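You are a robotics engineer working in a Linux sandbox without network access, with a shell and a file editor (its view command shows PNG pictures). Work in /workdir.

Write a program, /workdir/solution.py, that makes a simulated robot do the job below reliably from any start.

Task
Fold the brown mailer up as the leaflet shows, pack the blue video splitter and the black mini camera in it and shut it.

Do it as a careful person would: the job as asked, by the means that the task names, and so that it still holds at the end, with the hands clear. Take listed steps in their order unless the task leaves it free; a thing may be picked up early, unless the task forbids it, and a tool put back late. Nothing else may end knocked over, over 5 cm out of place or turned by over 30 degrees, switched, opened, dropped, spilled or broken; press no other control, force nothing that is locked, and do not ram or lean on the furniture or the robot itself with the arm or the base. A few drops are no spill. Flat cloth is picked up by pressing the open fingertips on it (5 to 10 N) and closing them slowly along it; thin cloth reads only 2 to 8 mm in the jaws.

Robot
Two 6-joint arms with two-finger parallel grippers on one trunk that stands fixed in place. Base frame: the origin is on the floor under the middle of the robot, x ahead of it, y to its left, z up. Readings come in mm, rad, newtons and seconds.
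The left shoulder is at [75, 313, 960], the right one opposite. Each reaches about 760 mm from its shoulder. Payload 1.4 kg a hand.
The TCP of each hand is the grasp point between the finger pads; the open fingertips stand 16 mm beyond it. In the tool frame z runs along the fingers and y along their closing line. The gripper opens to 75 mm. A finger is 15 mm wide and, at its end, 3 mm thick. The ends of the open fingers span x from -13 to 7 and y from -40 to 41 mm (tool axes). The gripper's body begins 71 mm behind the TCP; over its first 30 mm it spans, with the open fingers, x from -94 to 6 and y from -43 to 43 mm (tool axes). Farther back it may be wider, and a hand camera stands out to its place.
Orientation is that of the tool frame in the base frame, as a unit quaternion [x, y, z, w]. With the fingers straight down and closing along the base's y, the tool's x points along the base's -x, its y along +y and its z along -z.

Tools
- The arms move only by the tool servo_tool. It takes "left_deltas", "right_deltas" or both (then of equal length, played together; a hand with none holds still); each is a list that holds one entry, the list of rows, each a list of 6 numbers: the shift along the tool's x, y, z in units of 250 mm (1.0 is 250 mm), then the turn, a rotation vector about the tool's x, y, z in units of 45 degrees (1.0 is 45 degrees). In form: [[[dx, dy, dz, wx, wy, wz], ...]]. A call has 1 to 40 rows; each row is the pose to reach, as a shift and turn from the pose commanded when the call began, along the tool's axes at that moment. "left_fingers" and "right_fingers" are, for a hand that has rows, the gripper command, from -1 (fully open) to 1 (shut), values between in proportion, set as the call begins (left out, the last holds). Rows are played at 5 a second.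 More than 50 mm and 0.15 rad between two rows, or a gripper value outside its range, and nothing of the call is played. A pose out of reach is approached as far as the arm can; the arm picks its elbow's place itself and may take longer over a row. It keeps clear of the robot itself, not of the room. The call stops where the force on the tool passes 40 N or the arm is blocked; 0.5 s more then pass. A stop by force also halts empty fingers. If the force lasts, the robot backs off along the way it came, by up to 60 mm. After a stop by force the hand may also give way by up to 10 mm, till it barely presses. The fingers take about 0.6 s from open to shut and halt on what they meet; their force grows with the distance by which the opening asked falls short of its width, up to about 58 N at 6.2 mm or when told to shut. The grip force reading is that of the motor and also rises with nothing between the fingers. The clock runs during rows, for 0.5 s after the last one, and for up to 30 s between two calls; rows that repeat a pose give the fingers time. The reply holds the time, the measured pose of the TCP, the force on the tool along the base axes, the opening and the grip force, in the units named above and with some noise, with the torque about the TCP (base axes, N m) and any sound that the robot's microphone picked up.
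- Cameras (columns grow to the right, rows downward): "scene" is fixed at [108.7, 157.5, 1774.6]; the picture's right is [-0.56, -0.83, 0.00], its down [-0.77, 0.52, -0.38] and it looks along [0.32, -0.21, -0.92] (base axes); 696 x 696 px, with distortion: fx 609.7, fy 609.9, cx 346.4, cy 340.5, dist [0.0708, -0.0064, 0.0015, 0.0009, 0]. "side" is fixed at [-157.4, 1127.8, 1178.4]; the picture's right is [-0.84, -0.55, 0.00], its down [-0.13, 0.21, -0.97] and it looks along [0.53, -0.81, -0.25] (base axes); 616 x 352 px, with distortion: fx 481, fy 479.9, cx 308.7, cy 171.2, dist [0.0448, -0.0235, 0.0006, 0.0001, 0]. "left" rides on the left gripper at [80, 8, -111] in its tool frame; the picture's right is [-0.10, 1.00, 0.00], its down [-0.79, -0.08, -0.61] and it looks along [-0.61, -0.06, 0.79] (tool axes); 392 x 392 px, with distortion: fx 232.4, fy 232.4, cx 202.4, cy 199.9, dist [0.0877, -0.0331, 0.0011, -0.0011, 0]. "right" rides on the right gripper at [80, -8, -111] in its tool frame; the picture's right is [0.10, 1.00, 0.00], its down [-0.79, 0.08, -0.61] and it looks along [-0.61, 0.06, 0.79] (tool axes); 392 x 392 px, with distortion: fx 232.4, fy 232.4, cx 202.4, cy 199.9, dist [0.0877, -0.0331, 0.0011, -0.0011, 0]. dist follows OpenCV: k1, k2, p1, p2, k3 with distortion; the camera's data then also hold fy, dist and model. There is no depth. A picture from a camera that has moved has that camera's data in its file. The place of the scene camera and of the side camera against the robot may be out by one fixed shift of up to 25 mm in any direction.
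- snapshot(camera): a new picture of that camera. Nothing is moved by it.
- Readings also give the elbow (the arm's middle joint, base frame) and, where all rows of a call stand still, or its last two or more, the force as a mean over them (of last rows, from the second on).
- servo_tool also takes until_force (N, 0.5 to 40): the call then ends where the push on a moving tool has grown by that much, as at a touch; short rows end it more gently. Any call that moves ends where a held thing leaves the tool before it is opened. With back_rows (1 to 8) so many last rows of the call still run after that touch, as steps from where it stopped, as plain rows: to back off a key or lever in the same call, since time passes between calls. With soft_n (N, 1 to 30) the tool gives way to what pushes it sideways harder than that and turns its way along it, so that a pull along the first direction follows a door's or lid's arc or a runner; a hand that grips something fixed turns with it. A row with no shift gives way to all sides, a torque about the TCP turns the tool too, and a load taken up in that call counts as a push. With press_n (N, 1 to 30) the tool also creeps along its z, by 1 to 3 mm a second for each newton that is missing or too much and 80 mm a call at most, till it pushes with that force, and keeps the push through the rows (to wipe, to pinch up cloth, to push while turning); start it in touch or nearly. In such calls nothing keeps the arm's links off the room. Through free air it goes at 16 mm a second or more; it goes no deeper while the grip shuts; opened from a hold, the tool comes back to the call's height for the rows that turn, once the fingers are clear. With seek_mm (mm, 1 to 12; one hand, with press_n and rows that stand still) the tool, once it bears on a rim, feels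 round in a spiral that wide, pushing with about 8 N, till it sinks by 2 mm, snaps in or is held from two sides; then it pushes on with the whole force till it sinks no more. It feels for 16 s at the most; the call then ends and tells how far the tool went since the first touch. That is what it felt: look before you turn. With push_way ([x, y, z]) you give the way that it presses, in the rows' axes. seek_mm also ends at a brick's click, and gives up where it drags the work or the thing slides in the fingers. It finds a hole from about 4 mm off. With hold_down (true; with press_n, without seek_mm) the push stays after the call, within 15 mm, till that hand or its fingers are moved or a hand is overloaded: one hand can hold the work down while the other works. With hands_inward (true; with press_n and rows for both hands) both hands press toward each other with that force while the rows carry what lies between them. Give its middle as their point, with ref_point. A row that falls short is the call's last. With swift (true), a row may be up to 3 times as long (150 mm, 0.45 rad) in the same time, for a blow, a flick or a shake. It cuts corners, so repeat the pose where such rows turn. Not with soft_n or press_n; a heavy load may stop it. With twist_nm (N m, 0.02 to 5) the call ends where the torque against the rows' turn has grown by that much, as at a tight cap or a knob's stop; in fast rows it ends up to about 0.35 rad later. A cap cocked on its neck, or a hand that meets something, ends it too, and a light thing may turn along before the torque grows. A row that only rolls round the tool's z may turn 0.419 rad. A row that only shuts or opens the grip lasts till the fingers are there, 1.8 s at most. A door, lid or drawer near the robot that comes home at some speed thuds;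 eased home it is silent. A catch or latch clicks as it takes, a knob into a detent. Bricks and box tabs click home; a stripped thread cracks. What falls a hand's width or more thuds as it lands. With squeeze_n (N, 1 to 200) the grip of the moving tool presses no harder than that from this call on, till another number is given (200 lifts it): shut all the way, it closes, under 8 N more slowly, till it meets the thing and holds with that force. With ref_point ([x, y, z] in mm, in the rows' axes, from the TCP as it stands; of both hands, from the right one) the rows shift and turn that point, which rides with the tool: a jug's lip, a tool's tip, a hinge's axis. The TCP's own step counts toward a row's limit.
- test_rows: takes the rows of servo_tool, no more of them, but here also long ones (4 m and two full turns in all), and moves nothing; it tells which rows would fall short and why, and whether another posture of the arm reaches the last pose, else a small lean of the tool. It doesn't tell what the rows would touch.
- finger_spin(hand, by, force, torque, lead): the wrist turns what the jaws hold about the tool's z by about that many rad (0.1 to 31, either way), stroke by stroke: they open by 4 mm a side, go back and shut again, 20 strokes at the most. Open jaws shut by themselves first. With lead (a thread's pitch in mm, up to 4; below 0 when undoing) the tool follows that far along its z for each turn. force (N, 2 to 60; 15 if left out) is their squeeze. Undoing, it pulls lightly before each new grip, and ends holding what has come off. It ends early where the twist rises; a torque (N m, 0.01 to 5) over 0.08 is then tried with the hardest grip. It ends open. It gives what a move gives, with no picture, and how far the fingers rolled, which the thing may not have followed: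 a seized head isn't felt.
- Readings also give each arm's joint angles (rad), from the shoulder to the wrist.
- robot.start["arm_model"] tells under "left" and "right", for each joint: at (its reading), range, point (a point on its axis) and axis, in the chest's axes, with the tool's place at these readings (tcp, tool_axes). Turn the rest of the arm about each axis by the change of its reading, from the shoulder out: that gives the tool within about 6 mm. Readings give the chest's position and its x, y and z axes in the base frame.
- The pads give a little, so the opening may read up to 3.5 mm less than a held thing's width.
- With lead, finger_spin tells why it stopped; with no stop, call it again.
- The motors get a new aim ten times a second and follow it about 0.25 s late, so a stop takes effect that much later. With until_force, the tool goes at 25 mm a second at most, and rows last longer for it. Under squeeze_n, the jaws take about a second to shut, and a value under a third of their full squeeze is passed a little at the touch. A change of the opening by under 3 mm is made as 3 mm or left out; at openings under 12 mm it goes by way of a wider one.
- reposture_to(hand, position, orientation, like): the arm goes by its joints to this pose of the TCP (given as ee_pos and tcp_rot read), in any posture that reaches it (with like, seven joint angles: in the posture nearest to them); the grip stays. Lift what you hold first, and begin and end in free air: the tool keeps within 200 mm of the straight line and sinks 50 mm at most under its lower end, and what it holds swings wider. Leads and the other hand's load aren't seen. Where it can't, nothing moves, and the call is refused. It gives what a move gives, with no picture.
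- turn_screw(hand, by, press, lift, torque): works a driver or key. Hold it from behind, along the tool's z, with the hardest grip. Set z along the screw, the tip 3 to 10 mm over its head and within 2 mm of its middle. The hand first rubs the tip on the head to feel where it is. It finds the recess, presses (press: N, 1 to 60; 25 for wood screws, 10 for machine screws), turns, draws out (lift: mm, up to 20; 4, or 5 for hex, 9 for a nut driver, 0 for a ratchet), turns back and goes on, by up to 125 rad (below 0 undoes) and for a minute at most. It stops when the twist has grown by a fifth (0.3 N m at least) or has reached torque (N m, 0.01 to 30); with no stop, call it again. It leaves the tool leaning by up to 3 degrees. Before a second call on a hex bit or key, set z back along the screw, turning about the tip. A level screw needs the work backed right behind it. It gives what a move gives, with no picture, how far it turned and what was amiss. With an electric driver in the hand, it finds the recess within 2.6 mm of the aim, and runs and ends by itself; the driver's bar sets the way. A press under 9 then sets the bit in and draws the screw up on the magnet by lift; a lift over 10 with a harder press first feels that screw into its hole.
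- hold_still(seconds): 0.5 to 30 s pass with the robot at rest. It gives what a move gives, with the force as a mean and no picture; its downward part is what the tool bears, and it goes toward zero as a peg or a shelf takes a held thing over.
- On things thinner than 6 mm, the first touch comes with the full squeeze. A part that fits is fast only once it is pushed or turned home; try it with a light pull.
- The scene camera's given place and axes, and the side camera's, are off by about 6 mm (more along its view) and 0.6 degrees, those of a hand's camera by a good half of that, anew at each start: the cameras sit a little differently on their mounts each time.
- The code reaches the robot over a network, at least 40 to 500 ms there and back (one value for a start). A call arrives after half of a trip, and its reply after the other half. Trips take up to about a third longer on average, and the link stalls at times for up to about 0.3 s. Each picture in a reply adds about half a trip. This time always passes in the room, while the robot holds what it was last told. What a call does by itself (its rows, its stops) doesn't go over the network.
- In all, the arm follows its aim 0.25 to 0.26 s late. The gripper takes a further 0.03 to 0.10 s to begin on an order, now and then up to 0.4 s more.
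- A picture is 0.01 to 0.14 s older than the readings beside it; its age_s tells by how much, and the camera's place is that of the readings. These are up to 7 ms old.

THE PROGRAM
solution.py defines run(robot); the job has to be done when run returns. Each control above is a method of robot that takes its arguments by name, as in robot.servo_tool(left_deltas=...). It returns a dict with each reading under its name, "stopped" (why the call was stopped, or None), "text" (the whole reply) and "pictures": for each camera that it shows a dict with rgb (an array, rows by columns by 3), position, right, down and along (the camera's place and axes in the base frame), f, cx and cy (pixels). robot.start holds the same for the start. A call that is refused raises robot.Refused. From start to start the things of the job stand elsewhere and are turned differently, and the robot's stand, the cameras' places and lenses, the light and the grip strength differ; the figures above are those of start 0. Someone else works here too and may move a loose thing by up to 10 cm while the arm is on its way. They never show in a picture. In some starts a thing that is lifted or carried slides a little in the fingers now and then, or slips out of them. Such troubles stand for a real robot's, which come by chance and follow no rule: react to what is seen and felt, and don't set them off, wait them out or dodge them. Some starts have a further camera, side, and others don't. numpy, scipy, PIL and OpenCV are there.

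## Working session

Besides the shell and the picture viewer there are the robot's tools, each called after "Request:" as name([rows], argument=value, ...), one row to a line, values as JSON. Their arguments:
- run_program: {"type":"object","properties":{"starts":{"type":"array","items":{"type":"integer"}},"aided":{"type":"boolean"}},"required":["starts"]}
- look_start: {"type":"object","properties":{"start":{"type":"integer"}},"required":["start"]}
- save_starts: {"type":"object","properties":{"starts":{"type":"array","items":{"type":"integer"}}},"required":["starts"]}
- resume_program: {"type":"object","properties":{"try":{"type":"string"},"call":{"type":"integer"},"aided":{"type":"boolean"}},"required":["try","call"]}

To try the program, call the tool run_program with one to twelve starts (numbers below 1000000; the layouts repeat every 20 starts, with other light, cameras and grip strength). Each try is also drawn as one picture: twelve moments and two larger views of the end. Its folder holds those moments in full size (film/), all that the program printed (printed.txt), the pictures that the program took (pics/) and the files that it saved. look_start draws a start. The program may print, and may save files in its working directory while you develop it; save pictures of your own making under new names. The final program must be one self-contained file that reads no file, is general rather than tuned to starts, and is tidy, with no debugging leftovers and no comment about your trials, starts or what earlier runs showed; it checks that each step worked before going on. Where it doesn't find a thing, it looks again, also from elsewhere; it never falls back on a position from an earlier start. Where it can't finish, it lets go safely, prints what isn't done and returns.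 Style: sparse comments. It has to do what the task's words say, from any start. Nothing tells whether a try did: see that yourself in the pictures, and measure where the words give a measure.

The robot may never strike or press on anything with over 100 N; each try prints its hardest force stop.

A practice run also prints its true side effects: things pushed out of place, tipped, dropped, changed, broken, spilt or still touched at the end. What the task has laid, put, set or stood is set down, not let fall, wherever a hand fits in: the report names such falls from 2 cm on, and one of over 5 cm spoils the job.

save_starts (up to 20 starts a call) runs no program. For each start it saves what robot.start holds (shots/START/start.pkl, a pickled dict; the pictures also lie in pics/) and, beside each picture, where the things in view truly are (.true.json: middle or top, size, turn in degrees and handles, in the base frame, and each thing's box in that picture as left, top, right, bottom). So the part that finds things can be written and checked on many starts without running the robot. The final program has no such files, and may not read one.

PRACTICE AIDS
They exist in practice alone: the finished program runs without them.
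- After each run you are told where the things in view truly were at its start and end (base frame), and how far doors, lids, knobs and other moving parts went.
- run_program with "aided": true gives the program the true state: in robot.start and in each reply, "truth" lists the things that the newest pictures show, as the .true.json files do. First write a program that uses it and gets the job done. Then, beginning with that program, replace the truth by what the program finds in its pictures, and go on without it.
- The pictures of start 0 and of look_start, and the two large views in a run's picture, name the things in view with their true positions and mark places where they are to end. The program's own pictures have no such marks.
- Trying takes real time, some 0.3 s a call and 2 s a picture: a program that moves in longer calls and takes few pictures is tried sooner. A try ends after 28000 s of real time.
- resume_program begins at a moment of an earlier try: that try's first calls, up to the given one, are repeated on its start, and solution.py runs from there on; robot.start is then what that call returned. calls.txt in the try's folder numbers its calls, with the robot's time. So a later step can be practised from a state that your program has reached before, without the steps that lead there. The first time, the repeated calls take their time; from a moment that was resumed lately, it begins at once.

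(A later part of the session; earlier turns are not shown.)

Request:
run_program(starts=[1018,1002,1004,1007,1008,1010,1012,1013,1016,1017])

```text
start 1018: the program ran to its end; ended at 622 s after 351 calls; force stops 0; side effects: none; picture: runs/054_start1018/film.png
truly, at the start (base frame, mm): brown mailer middle [365.0, 9.0, 741.0], turned -107.0 degrees; blue video splitter middle [589.0, -233.0, 750.0], turned -14.0 degrees; brown mailer inside top [369.0, 8.0, 743.0], turned -107.0 degrees; black mini camera middle [626.0, 153.0, 751.0], turned 52.0 degrees; brown mailer left front ear middle [317.0, 162.0, 741.0], turned to -0.0 degrees (shut 90.0, open 0.0); brown mailer left outer wall middle [408.0, 145.0, 741.0], turned to -0.0 degrees (shut 90.0, open 0.0); brown mailer left wall top middle [419.0, 181.0, 741.0], turned to 0.0 degrees (shut 90.0, open 0.0); brown mailer left inner wall middle [430.0, 216.0, 741.0], turned to 0.0 degrees (shut 90.0, open 0.0); brown mailer left back ear middle [492.0, 107.0, 741.0], turned to 0.0 degrees (shut 90.0, open 0.0); brown mailer front wall middle [277.0, 37.0, 741.0], turned to 0.0 degrees (shut 90.0, open 0.0); top tool cabinet drawer middle [551.0, -700.0, 872.0], slid to 0.0 (shut 0.0, open 375.0); brown mailer back wall middle [454.0, -18.0, 741.0], turned to -0.0 degrees (shut 90.0, open 0.0); brown mailer left lid wing middle [578.0, 71.0, 741.0], turned to 0.0 degrees (shut 90.0, open 0.0); second tool cabinet drawer middle [551.0, -700.0, 779.0], slid to 0.0 (shut 0.0, open 375.0); brown mailer right front ear middle [239.0, -89.0, 741.0], turned to -0.0 degrees (shut 90.0, open 0.0); brown mailer lid middle [541.0, -46.0, 741.0], turned to -0.0 degrees (shut 90.0, open 0.0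)
truly, at the end (base frame, mm): brown mailer middle [394.0, 16.0, 741.0], turned -88.0 degrees; blue video splitter middle [414.0, -6.0, 753.0], turned 93.0 degrees; brown mailer inside top [398.0, 16.0, 743.0], turned -88.0 degrees; black mini camera middle [407.0, 76.0, 754.0], turned 2.0 degrees; folded work shorts middle [408.0, 478.0, 764.0], turned -89.0 degrees; folded work shorts middle [402.0, 469.0, 748.0], turned -91.0 degrees; top tool cabinet drawer middle [551.0, -700.0, 872.0], slid to 0.0 (shut 0.0, open 375.0); brown mailer left wall top middle [391.0, 121.0, 810.0], turned to 88.0 degrees (shut 90.0, open 0.0); brown mailer left front ear middle [358.0, 120.0, 774.0], turned to 89.5 degrees (shut 90.0, open 0.0)
truly, parts that move: brown mailer left front ear turns from 90 (shut) to 0 (open) degrees: -0 at the start, -76.7 to 172 on the way, 89.5 at the end; brown mailer left outer wall turns from 90 (shut) to 0 (open) degrees: -0 at the start, -0.1 to 90.4 on the way, 89.6 at the end; brown mailer left wall top turns from 90 (shut) to 0 (open) degrees: 0 at the start, 0 to 97.8 on the way, 88 at the end; brown mailer left inner wall turns from 90 (shut) to 0 (open) degrees: 0 at the start, 0 to 111.6 on the way, 91.3 at the end; brown mailer left back ear turns from 90 (shut) to 0 (open) degrees: 0 at the start, 0 to 172 on the way, 89.5 at the end; brown mailer front wall turns from 90 (shut) to 0 (open) degrees: 0 at the start, 0 to 160.8 on the way, 89.3 at the end; top tool cabinet drawer slides from 0 (shut) to 375 (open) mm: 0 at the start, 0 to 0 on the way, 0 at the end; brown mailer back wall turns from 90 (shut) to 0 (open) degrees: -0 at the start, -0.1 to 91.1 on the way, 91.1 at the end
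The mailer is packed and shut.

start 1002: the program ran to its end; ended at 628 s after 351 calls; force stops 0; side effects: none; picture: runs/054_start1002/film.png
truly, at the start (base frame, mm): brown mailer middle [278.0, 110.0, 741.0], turned -84.0 degrees; blue video splitter middle [457.0, -160.0, 750.0], turned -155.0 degrees; brown mailer inside top [282.0, 111.0, 743.0], turned -84.0 degrees; black mini camera middle [500.0, 337.0, 751.0], turned -38.0 degrees; folded work shorts middle [358.0, 578.0, 764.0], turned -89.0 degrees; folded work shorts middle [352.0, 569.0, 748.0], turned -91.0 degrees; top tool cabinet drawer middle [501.0, -600.0, 872.0], slid to 0.0 (shut 0.0, open 375.0); second tool cabinet drawer middle [501.0, -600.0, 779.0], slid to 0.0 (shut 0.0, open 375.0); brown mailer left inner wall middle [254.0, 326.0, 741.0], turned to 0.0 degrees (shut 90.0, open 0.0); brown mailer right inner wall middle [303.0, -105.0, 741.0], turned to 0.0 degrees (shut 90.0, open 0.0); brown mailer left wall top middle [258.0, 289.0, 741.0], turned to 0.0 degrees (shut 90.0, open 0.0); brown mailer right wall top middle [299.0, -68.0, 741.0], turned to 0.0 degrees (shut 90.0, open 0.0); third tool cabinet drawer middle [501.0, -600.0, 685.0], slid to 0.0 (shut 0.0, open 375.0); brown mailer left outer wall middle [262.0, 252.0, 741.0], turned to -0.0 degrees (shut 90.0, open 0.0); brown mailer left back ear middle [355.0, 251.0, 741.0], turned to 0.0 degrees (shut 90.0, open 0.0); brown mailer right outer wall middle [294.0, -31.0, 741.0], turned to -0.0 degrees (shut 90.0, open 0.0)
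truly, at the end (base frame, mm): brown mailer middle [396.0, 99.0, 741.0], turned -82.0 degrees; blue video splitter middle [415.0, 81.0, 753.0], turned -81.0 degrees; brown mailer inside top [400.0, 100.0, 743.0], turned -82.0 degrees; black mini camera middle [404.0, 161.0, 754.0], turned -81.0 degrees; folded work shorts middle [358.0, 578.0, 764.0], turned -89.0 degrees; folded work shorts middle [352.0, 569.0, 748.0], turned -91.0 degrees; top tool cabinet drawer middle [501.0, -600.0, 872.0], slid to 0.0 (shut 0.0, open 375.0); brown mailer left wall top middle [381.0, 203.0, 810.0], turned to 88.6 degrees (shut 90.0, open 0.0); second tool cabinet drawer middle [501.0, -600.0, 779.0], slid to 0.0 (shut 0.0, open 375.0); brown mailer left front ear middle [348.0, 198.0, 774.0], turned to 89.5 degrees (shut 90.0, open 0.0); brown mailer left outer wall middle [381.0, 207.0, 776.0], turned to 89.6 degrees (shut 90.0, open 0.0); brown mailer left inner wall middle [382.0, 199.0, 776.0], turned to 90.8 degrees (shut 90.0, open 0.0); brown mailer left lid wing middle [383.0, 196.0, 782.0], turned to 89.1 degrees (shut 90.0, open 0.0); brown mailer left back ear middle [413.0, 208.0, 774.0], turned to 89.5 degrees (shut 90.0, open 0.0); third tool cabinet drawer middle [501.0, -600.0, 685.0], slid to 0.0 (shut 0.0, open 375.0)
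truly, parts that move: top tool cabinet drawer slides from 0 (shut) to 375 (open) mm: 0 at the start, 0 to 0 on the way, 0 at the end; second tool cabinet drawer slides from 0 (shut) to 375 (open) mm: 0 at the start, 0 to 0 on the way, 0 at the end; brown mailer left inner wall turns from 90 (shut) to 0 (open) degrees: 0 at the start, 0 to 105.4 on the way, 90.8 at the end; brown mailer right inner wall turns from 90 (shut) to 0 (open) degrees: 0 at the start, 0 to 111.7 on the way, 87 at the end; brown mailer left wall top turns from 90 (shut) to 0 (open) degrees: 0 at the start, 0 to 97.9 on the way, 88.6 at the end; brown mailer right wall top turns from 90 (shut) to 0 (open) degrees: 0 at the start, 0 to 98 on the way, 93.3 at the end; third tool cabinet drawer slides from 0 (shut) to 375 (open) mm: 0 at the start, 0 to 0 on the way, 0 at the end; brown mailer left outer wall turns from 90 (shut) to 0 (open) degrees: -0 at the start, -0 to 90.4 on the way, 89.6 at the end
The mailer is packed and shut.

start 1004: the program ran to its end; ended at 585 s after 358 calls; force stops 0; side effects: none; picture: runs/054_start1004/film.png
truly, at the start (base frame, mm): brown mailer middle [441.0, 12.0, 741.0], turned -61.0 degrees; blue video splitter middle [674.0, -166.0, 750.0], turned 27.0 degrees; brown mailer inside top [444.0, 14.0, 743.0], turned -61.0 degrees; black mini camera middle [668.0, 292.0, 751.0], turned 23.0 degrees; brown mailer left inner wall middle [334.0, 200.0, 741.0], turned to 0.0 degrees (shut 90.0, open 0.0); brown mailer left wall top middle [352.0, 168.0, 741.0], turned to 0.0 degrees (shut 90.0, open 0.0); brown mailer left front ear middle [296.0, 81.0, 741.0], turned to -0.0 degrees (shut 90.0, open 0.0); brown mailer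 left outer wall middle [371.0, 136.0, 741.0], turned to -0.0 degrees (shut 90.0, open 0.0); top tool cabinet drawer middle [601.0, -650.0, 872.0], slid to 0.0 (shut 0.0, open 375.0); brown mailer left back ear middle [456.0, 171.0, 741.0], turned to 0.0 degrees (shut 90.0, open 0.0); second tool cabinet drawer middle [601.0, -650.0, 779.0], slid to 0.0 (shut 0.0, open 375.0); brown mailer front wall middle [360.0, -34.0, 741.0], turned to 0.0 degrees (shut 90.0, open 0.0); brown mailer left lid wing middle [541.0, 209.0, 741.0], turned to 0.0 degrees (shut 90.0, open 0.0); brown mailer back wall middle [522.0, 57.0, 741.0], turned to -0.0 degrees (shut 90.0, open 0.0); third tool cabinet drawer middle [601.0, -650.0, 685.0], slid to 0.0 (shut 0.0, open 375.0); brown mailer right front ear middle [425.0, -148.0, 741.0], turned to -0.0 degrees (shut 90.0, open 0.0)
truly, at the end (base frame, mm): brown mailer middle [375.0, 66.0, 741.0], turned -92.0 degrees; blue video splitter middle [393.0, 45.0, 753.0], turned 91.0 degrees; brown mailer inside top [379.0, 66.0, 743.0], turned -92.0 degrees; black mini camera middle [394.0, 125.0, 754.0], turned -93.0 degrees; folded work shorts middle [458.0, 528.0, 764.0], turned -89.0 degrees; folded work shorts middle [452.0, 519.0, 748.0], turned -91.0 degrees; brown mailer left wall top middle [379.0, 172.0, 810.0], turned to 88.1 degrees (shut 90.0, open 0.0); brown mailer left front ear middle [346.0, 173.0, 774.0], turned to 89.5 degrees (shut 90.0, open 0.0); brown mailer left outer wall middle [379.0, 175.0, 776.0], turned to 89.6 degrees (shut 90.0, open 0.0); brown mailer left inner wall middle [379.0, 168.0, 776.0], turned to 91.3 degrees (shut 90.0, open 0.0); brown mailer left lid wing middle [380.0, 164.0, 782.0],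 turned to 89.1 degrees (shut 90.0, open 0.0); brown mailer left back ear middle [411.0, 170.0, 774.0], turned to 89.5 degrees (shut 90.0, open 0.0)
truly, parts that move: brown mailer left inner wall turns from 90 (shut) to 0 (open) degrees: 0 at the start, 0 to 108.3 on the way, 91.3 at the end; brown mailer left wall top turns from 90 (shut) to 0 (open) degrees: 0 at the start, 0 to 98.1 on the way, 88.1 at the end; brown mailer left front ear turns from 90 (shut) to 0 (open) degrees: -0 at the start, -77.4 to 172 on the way, 89.5 at the end; brown mailer left outer wall turns from 90 (shut) to 0 (open) degrees: -0 at the start, -0 to 90.4 on the way, 89.6 at the end; top tool cabinet drawer slides from 0 (shut) to 375 (open) mm: 0 at the start, 0 to 0 on the way, 0 at the end; brown mailer left back ear turns from 90 (shut) to 0 (open) degrees: 0 at the start, 0 to 172 on the way, 89.5 at the end; second tool cabinet drawer slides from 0 (shut) to 375 (open) mm: 0 at the start, 0 to 0 on the way, 0 at the end; brown mailer front wall turns from 90 (shut) to 0 (open) degrees: 0 at the start, 0 to 161 on the way, 89.3 at the end
The mailer is packed and shut.

start 1007: the program ran to its end; ended at 647 s after 365 calls; force stops 2, the hardest at 40 N; side effects: none; picture: runs/054_start1007/film.png
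truly, at the start (base frame, mm): brown mailer middle [297.0, 14.0, 741.0], turned -108.0 degrees; blue video splitter middle [528.0, -193.0, 750.0], turned 146.0 degrees; brown mailer inside top [301.0, 13.0, 743.0], turned -108.0 degrees; black mini camera middle [570.0, 252.0, 751.0], turned -87.0 degrees; folded work shorts middle [358.0, 528.0, 764.0], turned -89.0 degrees; folded work shorts middle [352.0, 519.0, 748.0], turned -91.0 degrees; top tool cabinet drawer middle [501.0, -650.0, 872.0], slid to 0.0 (shut 0.0, open 375.0); brown mailer right inner wall middle [231.0, -192.0, 741.0], turned to 0.0 degrees (shut 90.0, open 0.0); second tool cabinet drawer middle [501.0, -650.0, 779.0], slid to 0.0 (shut 0.0, open 375.0); brown mailer right wall top middle [242.0, -157.0, 741.0], turned to 0.0 degrees (shut 90.0, open 0.0); brown mailer left inner wall middle [363.0, 220.0, 741.0], turned to 0.0 degrees (shut 90.0, open 0.0); brown mailer right back ear middle [344.0, -139.0, 741.0], turned to 0.0 degrees (shut 90.0, open 0.0); brown mailer right outer wall middle [254.0, -122.0, 741.0], turned to -0.0 degrees (shut 90.0, open 0.0); brown mailer right lid wing middle [436.0, -159.0, 741.0], turned to 0.0 degrees (shut 90.0, open 0.0); third tool cabinet drawer middle [501.0, -650.0, 685.0], slid to 0.0 (shut 0.0, open 375.0); brown mailer left wall top middle [352.0, 185.0, 741.0], turned to 0.0 degrees (shut 90.0, open 0.0)
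truly, at the end (base frame, mm): brown mailer middle [372.0, 61.0, 741.0], turned -91.0 degrees; blue video splitter middle [389.0, 37.0, 753.0], turned -90.0 degrees; brown mailer inside top [376.0, 61.0, 743.0], turned -91.0 degrees; black mini camera middle [390.0, 118.0, 754.0], turned 178.0 degrees; folded work shorts middle [358.0, 528.0, 764.0], turned -89.0 degrees; folded work shorts middle [352.0, 519.0, 748.0], turned -91.0 degrees; top tool cabinet drawer middle [501.0, -650.0, 872.0], slid to 0.0 (shut 0.0, open 375.0); brown mailer left wall top middle [375.0, 166.0, 810.0], turned to 88.4 degrees (shut 90.0, open 0.0); brown mailer left front ear middle [342.0, 167.0, 774.0], turned to 89.5 degrees (shut 90.0, open 0.0); second tool cabinet drawer middle [501.0, -650.0, 779.0], slid to 0.0 (shut 0.0, open 375.0); brown mailer left outer wall middle [375.0, 169.0, 776.0], turned to 89.6 degrees (shut 90.0, open 0.0); brown mailer left inner wall middle [375.0, 162.0, 776.0], turned to 91.0 degrees (shut 90.0, open 0.0); brown mailer left lid wing middle [376.0, 158.0, 782.0], turned to 89.1 degrees (shut 90.0, open 0.0); brown mailer left back ear middle [407.0, 165.0, 774.0], turned to 89.5 degrees (shut 90.0, open 0.0)
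truly, parts that move: top tool cabinet drawer slides from 0 (shut) to 375 (open) mm: 0 at the start, 0 to 0 on the way, 0 at the end; brown mailer right inner wall turns from 90 (shut) to 0 (open) degrees: 0 at the start, 0 to 110.6 on the way, 91.5 at the end; second tool cabinet drawer slides from 0 (shut) to 375 (open) mm: 0 at the start, 0 to 0 on the way, 0 at the end; brown mailer right wall top turns from 90 (shut) to 0 (open) degrees: 0 at the start, 0 to 98.2 on the way, 88.8 at the end; brown mailer left inner wall turns from 90 (shut) to 0 (open) degrees: 0 at the start, 0 to 104.8 on the way, 91 at the end; brown mailer right back ear turns from 90 (shut) to 0 (open) degrees: 0 at the start, 0 to 172 on the way, 89.5 at the end; brown mailer right outer wall turns from 90 (shut) to 0 (open) degrees: -0 at the start, -0 to 90.4 on the way, 89.6 at the end; brown mailer right lid wing turns from 90 (shut) to 0 (open) degrees: 0 at the start, -3.7 to 107 on the way, 88.1 at the end
The mailer is packed and shut.

start 1008: the program ran to its end; ended at 582 s after 350 calls; force stops 0; side effects: none; picture: runs/054_start1008/film.png
truly, at the start (base frame, mm): brown mailer middle [315.0, 52.0, 741.0], turned -102.0 degrees; blue video splitter middle [575.0, -218.0, 750.0], turned 172.0 degrees; brown mailer inside top [319.0, 51.0, 743.0], turned -102.0 degrees; black mini camera middle [561.0, 218.0, 751.0], turned 52.0 degrees; brown mailer left wall top middle [353.0, 228.0, 741.0], turned to 0.0 degrees (shut 90.0, open 0.0); brown mailer left inner wall middle [361.0, 264.0, 741.0], turned to 0.0 degrees (shut 90.0, open 0.0); brown mailer left outer wall middle [345.0, 191.0, 741.0], turned to -0.0 degrees (shut 90.0, open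 0.0); brown mailer left back ear middle [432.0, 161.0, 741.0], turned to 0.0 degrees (shut 90.0, open 0.0); brown mailer left front ear middle [253.0, 200.0, 741.0], turned to -0.0 degrees (shut 90.0, open 0.0); brown mailer left lid wing middle [521.0, 133.0, 741.0], turned to 0.0 degrees (shut 90.0, open 0.0); brown mailer back wall middle [406.0, 32.0, 741.0], turned to -0.0 degrees (shut 90.0, open 0.0); brown mailer front wall middle [224.0, 71.0, 741.0], turned to 0.0 degrees (shut 90.0, open 0.0); top tool cabinet drawer middle [501.0, -650.0, 872.0], slid to 0.0 (shut 0.0, open 375.0); brown mailer lid middle [495.0, 13.0, 741.0], turned to -0.0 degrees (shut 90.0, open 0.0); folded work shorts middle [358.0, 528.0, 764.0], turned -89.0 degrees; folded work shorts middle [352.0, 519.0, 748.0], turned -91.0 degrees
truly, at the end (base frame, mm): brown mailer middle [370.0, 69.0, 741.0], turned -95.0 degrees; blue video splitter middle [386.0, 49.0, 753.0], turned -93.0 degrees; brown mailer inside top [374.0, 69.0, 743.0], turned -95.0 degrees; black mini camera middle [391.0, 127.0, 754.0], turned -5.0 degrees; folded work shorts middle [358.0, 528.0, 764.0], turned -89.0 degrees; folded work shorts middle [352.0, 519.0, 748.0], turned -91.0 degrees; top tool cabinet drawer middle [501.0, -650.0, 872.0], slid to 0.0 (shut 0.0, open 375.0); brown mailer left wall top middle [379.0, 174.0, 810.0], turned to 87.6 degrees (shut 90.0, open 0.0); brown mailer left front ear middle [346.0, 177.0, 774.0], turned to 89.5 degrees (shut 90.0, open 0.0); brown mailer left outer wall middle [379.0, 177.0, 776.0], turned to 89.6 degrees (shut 90.0, open 0.0); brown mailer left inner wall middle [378.0, 170.0, 776.0], turned to 91.7 degrees (shut 90.0, open 0.0); brown mailer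 left lid wing middle [379.0, 166.0, 782.0], turned to 89.1 degrees (shut 90.0, open 0.0); second tool cabinet drawer middle [501.0, -650.0, 779.0], slid to 0.0 (shut 0.0, open 375.0); brown mailer left back ear middle [411.0, 171.0, 774.0], turned to 89.5 degrees (shut 90.0, open 0.0)
truly, parts that move: brown mailer left wall top turns from 90 (shut) to 0 (open) degrees: 0 at the start, 0 to 98 on the way, 87.6 at the end; brown mailer left inner wall turns from 90 (shut) to 0 (open) degrees: 0 at the start, 0 to 106.1 on the way, 91.7 at the end; brown mailer left outer wall turns from 90 (shut) to 0 (open) degrees: -0 at the start, -0 to 90.4 on the way, 89.6 at the end; brown mailer left back ear turns from 90 (shut) to 0 (open) degrees: 0 at the start, 0 to 172 on the way, 89.5 at the end; brown mailer left front ear turns from 90 (shut) to 0 (open) degrees: -0 at the start, -77.3 to 172 on the way, 89.5 at the end; brown mailer left lid wing turns from 90 (shut) to 0 (open) degrees: 0 at the start, -1.7 to 106.2 on the way, 89.1 at the end; brown mailer back wall turns from 90 (shut) to 0 (open) degrees: -0 at the start, -0 to 92.3 on the way, 91.1 at the end; brown mailer front wall turns from 90 (shut) to 0 (open) degrees: 0 at the start, 0 to 161 on the way, 89.3 at the end
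The mailer is packed and shut.

start 1010: the program ran to its end; ended at 598 s after 350 calls; force stops 0; side effects: none; picture: runs/054_start1010/film.png
truly, at the start (base frame, mm): brown mailer middle [321.0, 24.0, 741.0], turned -92.0 degrees; blue video splitter middle [498.0, -166.0, 750.0], turned -2.0 degrees; brown mailer inside top [325.0, 24.0, 743.0], turned -92.0 degrees; black mini camera middle [540.0, 335.0, 751.0], turned -146.0 degrees; folded work shorts middle [358.0, 578.0, 764.0], turned -89.0 degrees; folded work shorts middle [352.0, 569.0, 748.0], turned -91.0 degrees; top tool cabinet drawer middle [501.0, -600.0, 872.0], slid to 0.0 (shut 0.0, open 375.0); brown mailer left inner wall middle [328.0, 241.0, 741.0], turned to 0.0 degrees (shut 90.0, open 0.0); second tool cabinet drawer middle [501.0, -600.0, 779.0], slid to 0.0 (shut 0.0, open 375.0); brown mailer right inner wall middle [314.0, -192.0, 741.0], turned to 0.0 degrees (shut 90.0, open 0.0); brown mailer left wall top middle [327.0, 204.0, 741.0], turned to 0.0 degrees (shut 90.0, open 0.0); brown mailer right wall top middle [315.0, -155.0, 741.0], turned to 0.0 degrees (shut 90.0, open 0.0); brown mailer left front ear middle [234.0, 159.0, 741.0], turned to -0.0 degrees (shut 90.0, open 0.0); brown mailer left outer wall middle [326.0, 167.0, 741.0], turned to -0.0 degrees (shut 90.0, open 0.0); brown mailer right outer wall middle [316.0, -118.0, 741.0], turned to -0.0 degrees (shut 90.0, open 0.0); third tool cabinet drawer middle [501.0, -600.0, 685.0], slid to 0.0 (shut 0.0, open 375.0)
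truly, at the end (base frame, mm): brown mailer middle [371.0, 102.0, 741.0], turned -89.0 degrees; brown mailer inside top [375.0, 102.0, 743.0], turned -89.0 degrees; black mini camera middle [384.0, 163.0, 754.0], turned 180.0 degrees; folded work shorts middle [358.0, 578.0, 764.0], turned -89.0 degrees; folded work shorts middle [352.0, 569.0, 748.0], turned -91.0 degrees; top tool cabinet drawer middle [501.0, -600.0, 872.0], slid to 0.0 (shut 0.0, open 375.0); brown mailer left wall top middle [369.0, 207.0, 810.0], turned to 88.6 degrees (shut 90.0, open 0.0); brown mailer left front ear middle [336.0, 206.0, 774.0], turned to 89.5 degrees (shut 90.0, open 0.0); second tool cabinet drawer middle [501.0, -600.0, 779.0], slid to 0.0 (shut 0.0, open 375.0); brown mailer left outer wall middle [369.0, 210.0, 776.0], turned to 89.6 degrees (shut 90.0, open 0.0); brown mailer left inner wall middle [369.0, 203.0, 776.0], turned to 90.8 degrees (shut 90.0, open 0.0); brown mailer left lid wing middle [370.0, 199.0, 782.0], turned to 89.1 degrees (shut 90.0, open 0.0); brown mailer left back ear middle [401.0, 207.0, 774.0], turned to 89.5 degrees (shut 90.0, open 0.0); third tool cabinet drawer middle [501.0, -600.0, 685.0], slid to 0.0 (shut 0.0, open 375.0)
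truly, parts that move: top tool cabinet drawer slides from 0 (shut) to 375 (open) mm: 0 at the start, 0 to 0 on the way, 0 at the end; brown mailer left inner wall turns from 90 (shut) to 0 (open) degrees: 0 at the start, 0 to 107.7 on the way, 90.8 at the end; second tool cabinet drawer slides from 0 (shut) to 375 (open) mm: 0 at the start, 0 to 0 on the way, 0 at the end; brown mailer right inner wall turns from 90 (shut) to 0 (open) degrees: 0 at the start, 0 to 111.9 on the way, 90.7 at the end; brown mailer left wall top turns from 90 (shut) to 0 (open) degrees: 0 at the start, 0 to 97.9 on the way, 88.6 at the end; brown mailer right wall top turns from 90 (shut) to 0 (open) degrees: 0 at the start, 0 to 98 on the way, 89.7 at the end; brown mailer left front ear turns from 90 (shut) to 0 (open) degrees: -0 at the start, -77.8 to 172 on the way, 89.5 at the end; brown mailer left outer wall turns from 90 (shut) to 0 (open) degrees: -0 at the start, -0.1 to 90.4 on the way, 89.6 at the end
The mailer is packed and shut.

start 1012: the program ran to its end; ended at 479 s after 283 calls; force stops 0; side effects: none; picture: runs/054_start1012/film.png
truly, at the start (base frame, mm): brown mailer middle [328.0, 77.0, 741.0], turned -100.0 degrees; blue video splitter middle [557.0, -145.0, 750.0], turned 21.0 degrees; brown mailer inside top [332.0, 76.0, 743.0], turned -100.0 degrees; black mini camera middle [498.0, 303.0, 751.0], turned 96.0 degrees; folded work shorts middle [358.0, 578.0, 764.0], turned -89.0 degrees; folded work shorts middle [352.0, 570.0, 748.0], turned -91.0 degrees; top tool cabinet drawer middle [501.0, -600.0, 872.0], slid to 0.0 (shut 0.0, open 375.0); second tool cabinet drawer middle [501.0, -600.0, 779.0], slid to 0.0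 (shut 0.0, open 375.0); brown mailer right inner wall middle [290.0, -136.0, 741.0], turned to 0.0 degrees (shut 90.0, open 0.0); brown mailer left inner wall middle [367.0, 290.0, 741.0], turned to 0.0 degrees (shut 90.0, open 0.0); brown mailer right wall top middle [297.0, -100.0, 741.0], turned to 0.0 degrees (shut 90.0, open 0.0); third tool cabinet drawer middle [501.0, -600.0, 685.0], slid to 0.0 (shut 0.0, open 375.0); brown mailer left wall top middle [360.0, 254.0, 741.0], turned to 0.0 degrees (shut 90.0, open 0.0); brown mailer left front ear middle [262.0, 222.0, 741.0], turned to -0.0 degrees (shut 90.0, open 0.0); brown mailer right outer wall middle [303.0, -63.0, 741.0], turned to -0.0 degrees (shut 90.0, open 0.0); brown mailer left outer wall middle [354.0, 217.0, 741.0], turned to -0.0 degrees (shut 90.0, open 0.0)
truly, at the end (base frame, mm): brown mailer middle [424.0, 113.0, 741.0], turned -106.0 degrees; blue video splitter middle [438.0, 88.0, 753.0], turned 75.0 degrees; brown mailer inside top [428.0, 112.0, 743.0], turned -106.0 degrees; black mini camera middle [455.0, 165.0, 754.0], turned -107.0 degrees; folded work shorts middle [358.0, 578.0, 764.0], turned -89.0 degrees; folded work shorts middle [352.0, 570.0, 748.0], turned -91.0 degrees; top tool cabinet drawer middle [501.0, -600.0, 872.0], slid to 0.0 (shut 0.0, open 375.0); second tool cabinet drawer middle [501.0, -600.0, 779.0], slid to 0.0 (shut 0.0, open 375.0); brown mailer left front ear middle [421.0, 223.0, 774.0], turned to 89.5 degrees (shut 90.0, open 0.0); brown mailer left wall top middle [452.0, 214.0, 810.0], turned to 89.5 degrees (shut 90.0, open 0.0); brown mailer left outer wall middle [453.0, 217.0, 776.0], turned to 89.6 degrees (shut 90.0, open 0.0); brown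 mailer left inner wall middle [451.0, 211.0, 776.0], turned to 89.9 degrees (shut 90.0, open 0.0); brown mailer left lid wing middle [516.0, 214.0, 867.0], turned to -1.2 degrees (shut 90.0, open 0.0); brown mailer front wall middle [367.0, 129.0, 775.0], turned to 89.5 degrees (shut 90.0, open 0.0)
truly, parts that move: top tool cabinet drawer slides from 0 (shut) to 375 (open) mm: 0 at the start, 0 to 0 on the way, 0 at the end; second tool cabinet drawer slides from 0 (shut) to 375 (open) mm: 0 at the start, 0 to 0 on the way, 0 at the end; brown mailer right inner wall turns from 90 (shut) to 0 (open) degrees: 0 at the start, 0 to 110.3 on the way, 90.5 at the end; brown mailer left inner wall turns from 90 (shut) to 0 (open) degrees: 0 at the start, 0 to 112.6 on the way, 89.9 at the end; brown mailer right wall top turns from 90 (shut) to 0 (open) degrees: 0 at the start, 0 to 97.9 on the way, 88.9 at the end; third tool cabinet drawer slides from 0 (shut) to 375 (open) mm: 0 at the start, 0 to 0 on the way, 0 at the end; brown mailer left wall top turns from 90 (shut) to 0 (open) degrees: 0 at the start, 0 to 97.9 on the way, 89.5 at the end; brown mailer left front ear turns from 90 (shut) to 0 (open) degrees: -0 at the start, -78 to 172 on the way, 89.5 at the end
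Stopped at: fold the wings. Not done: fold the wings, fold the flap, tuck the wings in, shut the lid

start 1013: the program ran to its end; ended at 580 s after 350 calls; force stops 0; side effects: none; picture: runs/054_start1013/film.png
truly, at the start (base frame, mm): brown mailer middle [376.0, 4.0, 741.0], turned -97.0 degrees; blue video splitter middle [643.0, -294.0, 750.0], turned -82.0 degrees; brown mailer inside top [380.0, 3.0, 743.0], turned -97.0 degrees; black mini camera middle [660.0, 191.0, 751.0], turned 100.0 degrees; folded work shorts middle [408.0, 428.0, 764.0], turned -89.0 degrees; folded work shorts middle [402.0, 419.0, 748.0], turned -91.0 degrees; top tool cabinet drawer middle [551.0, -750.0, 872.0], slid to 0.0 (shut 0.0, open 375.0); brown mailer left inner wall middle [403.0, 219.0, 741.0], turned to 0.0 degrees (shut 90.0, open 0.0); second tool cabinet drawer middle [551.0, -750.0, 779.0], slid to 0.0 (shut 0.0, open 375.0); brown mailer right inner wall middle [348.0, -211.0, 741.0], turned to 0.0 degrees (shut 90.0, open 0.0); brown mailer left wall top middle [398.0, 182.0, 741.0], turned to 0.0 degrees (shut 90.0, open 0.0); brown mailer right wall top middle [353.0, -175.0, 741.0], turned to 0.0 degrees (shut 90.0, open 0.0); third tool cabinet drawer middle [551.0, -750.0, 685.0], slid to 0.0 (shut 0.0, open 375.0); brown mailer left front ear middle [301.0, 146.0, 741.0], turned to -0.0 degrees (shut 90.0, open 0.0); brown mailer left outer wall middle [394.0, 145.0, 741.0], turned to -0.0 degrees (shut 90.0, open 0.0); brown mailer right outer wall middle [358.0, -137.0, 741.0], turned to -0.0 degrees (shut 90.0, open 0.0)
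truly, at the end (base frame, mm): brown mailer middle [400.0, -16.0, 741.0], turned -89.0 degrees; blue video splitter middle [419.0, -43.0, 753.0], turned 92.0 degrees; brown mailer inside top [404.0, -16.0, 743.0], turned -89.0 degrees; black mini camera middle [413.0, 45.0, 754.0], turned 1.0 degrees; folded work shorts middle [408.0, 428.0, 764.0], turned -89.0 degrees; folded work shorts middle [402.0, 419.0, 748.0], turned -91.0 degrees; brown mailer right wall top middle [402.0, -121.0, 809.0], turned to 92.6 degrees (shut 90.0, open 0.0); brown mailer right front ear middle [369.0, -122.0, 774.0], turned to 89.5 degrees (shut 90.0, open 0.0)
truly, parts that move: top tool cabinet drawer slides from 0 (shut) to 375 (open) mm: 0 at the start, 0 to 0 on the way, 0 at the end; brown mailer left inner wall turns from 90 (shut) to 0 (open) degrees: 0 at the start, 0 to 106.8 on the way, 89.7 at the end; second tool cabinet drawer slides from 0 (shut) to 375 (open) mm: 0 at the start, 0 to 0 on the way, 0 at the end; brown mailer right inner wall turns from 90 (shut) to 0 (open) degrees: 0 at the start, 0 to 111.1 on the way, 87.8 at the end; brown mailer left wall top turns from 90 (shut) to 0 (open) degrees: 0 at the start, 0 to 97.9 on the way, 89.5 at the end; brown mailer right wall top turns from 90 (shut) to 0 (open) degrees: 0 at the start, 0 to 98.1 on the way, 92.6 at the end; third tool cabinet drawer slides from 0 (shut) to 375 (open) mm: 0 at the start, 0 to 0 on the way, 0 at the end; brown mailer left front ear turns from 90 (shut) to 0 (open) degrees: -0 at the start, -75.7 to 172 on the way, 89.5 at the end
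The mailer is packed and shut.

start 1016: the program ran to its end; ended at 664 s after 365 calls; force stops 0; side effects: none; picture: runs/054_start1016/film.png
truly, at the start (base frame, mm): brown mailer middle [378.0, 26.0, 741.0], turned -106.0 degrees; blue video splitter middle [544.0, -216.0, 750.0], turned -139.0 degrees; brown mailer inside top [382.0, 25.0, 743.0], turned -106.0 degrees; black mini camera middle [607.0, 178.0, 751.0], turned 2.0 degrees; folded work shorts middle [458.0, 528.0, 764.0], turned -89.0 degrees; folded work shorts middle [452.0, 519.0, 748.0], turned -91.0 degrees; brown mailer right inner wall middle [318.0, -182.0, 741.0], turned to 0.0 degrees (shut 90.0, open 0.0); brown mailer left inner wall middle [439.0, 234.0, 741.0], turned to 0.0 degrees (shut 90.0, open 0.0); brown mailer left front ear middle [327.0, 178.0, 741.0], turned to -0.0 degrees (shut 90.0, open 0.0); brown mailer right wall top middle [328.0, -146.0, 741.0], turned to 0.0 degrees (shut 90.0, open 0.0); top tool cabinet drawer middle [601.0, -650.0, 872.0], slid to 0.0 (shut 0.0, open 375.0); brown mailer left wall top middle [429.0, 199.0, 741.0], turned to 0.0 degrees (shut 90.0, open 0.0); brown mailer left outer wall middle [418.0, 163.0, 741.0], turned to -0.0 degrees (shut 90.0, open 0.0); brown mailer right outer wall middle [339.0, -110.0, 741.0], turned to -0.0 degrees (shut 90.0, open 0.0); second tool cabinet drawer middle [601.0, -650.0, 779.0], slid to 0.0 (shut 0.0, open 375.0); brown mailer right back ear middle [430.0, -125.0, 741.0], turned to 0.0 degrees (shut 90.0, open 0.0)
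truly, at the end (base frame, mm): brown mailer middle [380.0, 57.0, 741.0], turned -92.0 degrees; blue video splitter middle [397.0, 29.0, 753.0], turned -90.0 degrees; brown mailer inside top [384.0, 57.0, 743.0], turned -92.0 degrees; black mini camera middle [400.0, 116.0, 754.0], turned -93.0 degrees; folded work shorts middle [458.0, 528.0, 764.0], turned -89.0 degrees; folded work shorts middle [452.0, 519.0, 748.0], turned -91.0 degrees; brown mailer left wall top middle [384.0, 162.0, 810.0], turned to 88.8 degrees (shut 90.0, open 0.0); brown mailer left front ear middle [351.0, 163.0, 774.0], turned to 89.5 degrees (shut 90.0, open 0.0); brown mailer left outer wall middle [384.0, 166.0, 776.0], turned to 89.6 degrees (shut 90.0, open 0.0); brown mailer left inner wall middle [384.0, 159.0, 776.0], turned to 90.6 degrees (shut 90.0, open 0.0); brown mailer left lid wing middle [385.0, 154.0, 782.0], turned to 89.1 degrees (shut 90.0, open 0.0); brown mailer left back ear middle [416.0, 161.0, 774.0], turned to 89.5 degrees (shut 90.0, open 0.0)
truly, parts that move: brown mailer right inner wall turns from 90 (shut) to 0 (open) degrees: 0 at the start, 0 to 106.4 on the way, 90.7 at the end; brown mailer left inner wall turns from 90 (shut) to 0 (open) degrees: 0 at the start, 0 to 111.9 on the way, 90.6 at the end; brown mailer left front ear turns from 90 (shut) to 0 (open) degrees: -0 at the start, -76.9 to 172 on the way, 89.5 at the end; brown mailer right wall top turns from 90 (shut) to 0 (open) degrees: 0 at the start, 0 to 98 on the way, 89.7 at the end; top tool cabinet drawer slides from 0 (shut) to 375 (open) mm: 0 at the start, 0 to 0 on the way, 0 at the end; brown mailer left wall top turns from 90 (shut) to 0 (open) degrees: 0 at the start,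 0 to 98 on the way, 88.8 at the end; brown mailer left outer wall turns from 90 (shut) to 0 (open) degrees: -0 at the start, -0 to 90.4 on the way, 89.6 at the end; brown mailer right outer wall turns from 90 (shut) to 0 (open) degrees: -0 at the start, -0 to 90.4 on the way, 89.6 at the end
The mailer is packed and shut.

start 1017: the program ran to its end; ended at 720 s after 373 calls; force stops 0; side effects: none; picture: runs/054_start1017/film.png
truly, at the start (base frame, mm): brown mailer middle [376.0, 7.0, 741.0], turned -82.0 degrees; blue video splitter middle [632.0, -157.0, 750.0], turned -105.0 degrees; brown mailer inside top [380.0, 7.0, 743.0], turned -82.0 degrees; black mini camera middle [455.0, 233.0, 751.0], turned 6.0 degrees; folded work shorts middle [408.0, 528.0, 764.0], turned -89.0 degrees; folded work shorts middle [402.0, 519.0, 748.0], turned -91.0 degrees; top tool cabinet drawer middle [551.0, -650.0, 872.0], slid to 0.0 (shut 0.0, open 375.0); brown mailer left inner wall middle [346.0, 221.0, 741.0], turned to 0.0 degrees (shut 90.0, open 0.0); brown mailer right inner wall middle [407.0, -208.0, 741.0], turned to 0.0 degrees (shut 90.0, open 0.0); brown mailer left wall top middle [351.0, 185.0, 741.0], turned to 0.0 degrees (shut 90.0, open 0.0); second tool cabinet drawer middle [551.0, -650.0, 779.0], slid to 0.0 (shut 0.0, open 375.0); brown mailer right wall top middle [401.0, -171.0, 741.0], turned to 0.0 degrees (shut 90.0, open 0.0); brown mailer right front ear middle [304.0, -136.0, 741.0], turned to -0.0 degrees (shut 90.0, open 0.0); brown mailer left outer wall middle [356.0, 148.0, 741.0], turned to -0.0 degrees (shut 90.0, open 0.0); brown mailer right outer wall middle [396.0, -134.0, 741.0], turned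 to -0.0 degrees (shut 90.0, open 0.0)
truly, at the end (base frame, mm): brown mailer middle [373.0, 65.0, 741.0], turned -92.0 degrees; blue video splitter middle [391.0, 43.0, 753.0], turned 90.0 degrees; brown mailer inside top [377.0, 65.0, 743.0], turned -92.0 degrees; black mini camera middle [391.0, 125.0, 754.0], turned -3.0 degrees; folded work shorts middle [408.0, 528.0, 764.0], turned -89.0 degrees; folded work shorts middle [402.0, 519.0, 748.0], turned -91.0 degrees; brown mailer left wall top middle [376.0, 170.0, 810.0], turned to 88.6 degrees (shut 90.0, open 0.0); brown mailer left front ear middle [343.0, 171.0, 774.0], turned to 89.5 degrees (shut 90.0, open 0.0); brown mailer left outer wall middle [376.0, 173.0, 776.0], turned to 89.6 degrees (shut 90.0, open 0.0); brown mailer left inner wall middle [376.0, 166.0, 776.0], turned to 90.8 degrees (shut 90.0, open 0.0); brown mailer left lid wing middle [377.0, 162.0, 782.0], turned to 89.1 degrees (shut 90.0, open 0.0); top tool cabinet drawer middle [551.0, -650.0, 872.0], slid to 0.0 (shut 0.0, open 375.0); brown mailer left back ear middle [408.0, 169.0, 774.0], turned to 89.5 degrees (shut 90.0, open 0.0)
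truly, parts that move: top tool cabinet drawer slides from 0 (shut) to 375 (open) mm: 0 at the start, 0 to 0 on the way, 0 at the end; brown mailer left inner wall turns from 90 (shut) to 0 (open) degrees: 0 at the start, 0 to 112.4 on the way, 90.8 at the end; brown mailer right inner wall turns from 90 (shut) to 0 (open) degrees: 0 at the start, 0 to 105 on the way, 89.9 at the end; brown mailer left wall top turns from 90 (shut) to 0 (open) degrees: 0 at the start, 0 to 98 on the way, 88.6 at the end; second tool cabinet drawer slides from 0 (shut) to 375 (open) mm: 0 at the start, 0 to 0 on the way, 0 at the end; brown mailer right wall top turns from 90 (shut) to 0 (open) degrees: 0 at the start, 0 to 98 on the way, 90.4 at the end; brown mailer right front ear turns from 90 (shut) to 0 (open) degrees: -0 at the start, -77.1 to 172 on the way, 89.8 at the end; brown mailer left outer wall turns from 90 (shut) to 0 (open) degrees: -0 at the start, -0 to 90.4 on the way, 89.6 at the end
The mailer is packed and shut.
```

```bash
cd /workdir; ls runs/054_start1012/film; sed -n '248,290p' runs/054_start1012/calls.txt | cut -c1-150 | tr '\n' ';' | cut -c1-2500; echo; python3 - <<'EOF'
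import cv2,glob,numpy as np
T=[]
for d in sorted(glob.glob('runs/054_*')):
    f=sorted(glob.glob(d+'/pics/*scene.png'))[-1]; im=cv2.imread(f)[200:540,170:510].copy()
    cv2.putText(im,d[-4:],(4,16),0,.6,(0,255,0),2); T.append(cv2.resize(im,(300,300)))
cv2.imwrite('/tmp/a.png',np.vstack([np.hstack(T[:5]),np.hstack(T[5:])]))
EOF
```

```text
00_0s.png
01_14s.png
02_42s.png
03_68s.png
04_92s.png
05_136s.png
06_172s.png
07_245s.png
08_303s.png
09_348s.png
10_450s.png
11_479s.png
248 419.0 s servo_tool;249 421.2 s servo_tool;250 422.4 s hold_still;251 422.5 s snapshot;252 426.7 s servo_tool;253 428.9 s servo_tool;254 430.9 s servo_tool;255 436.2 s servo_tool;256 437.4 s hold_still;257 437.5 s snapshot;258 440.2 s servo_tool;259 442.0 s servo_tool;260 443.6 s servo_tool;261 445.1 s servo_tool;262 446.3 s servo_tool;263 447.3 s servo_tool;264 449.1 s servo_tool;265 450.4 s hold_still;266 450.5 s snapshot;267 452.9 s servo_tool;268 454.7 s servo_tool;269 456.1 s servo_tool;270 457.6 s servo_tool;271 458.6 s servo_tool;272 459.6 s servo_tool;273 461.3 s servo_tool;274 462.5 s hold_still;275 462.6 s snapshot;276 465.1 s servo_tool;277 466.9 s servo_tool;278 468.4 s servo_tool;279 469.8 s servo_tool;280 470.8 s servo_tool;281 471.9 s servo_tool;282 476.5 s servo_tool;283 478.7 s servo_tool;
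```

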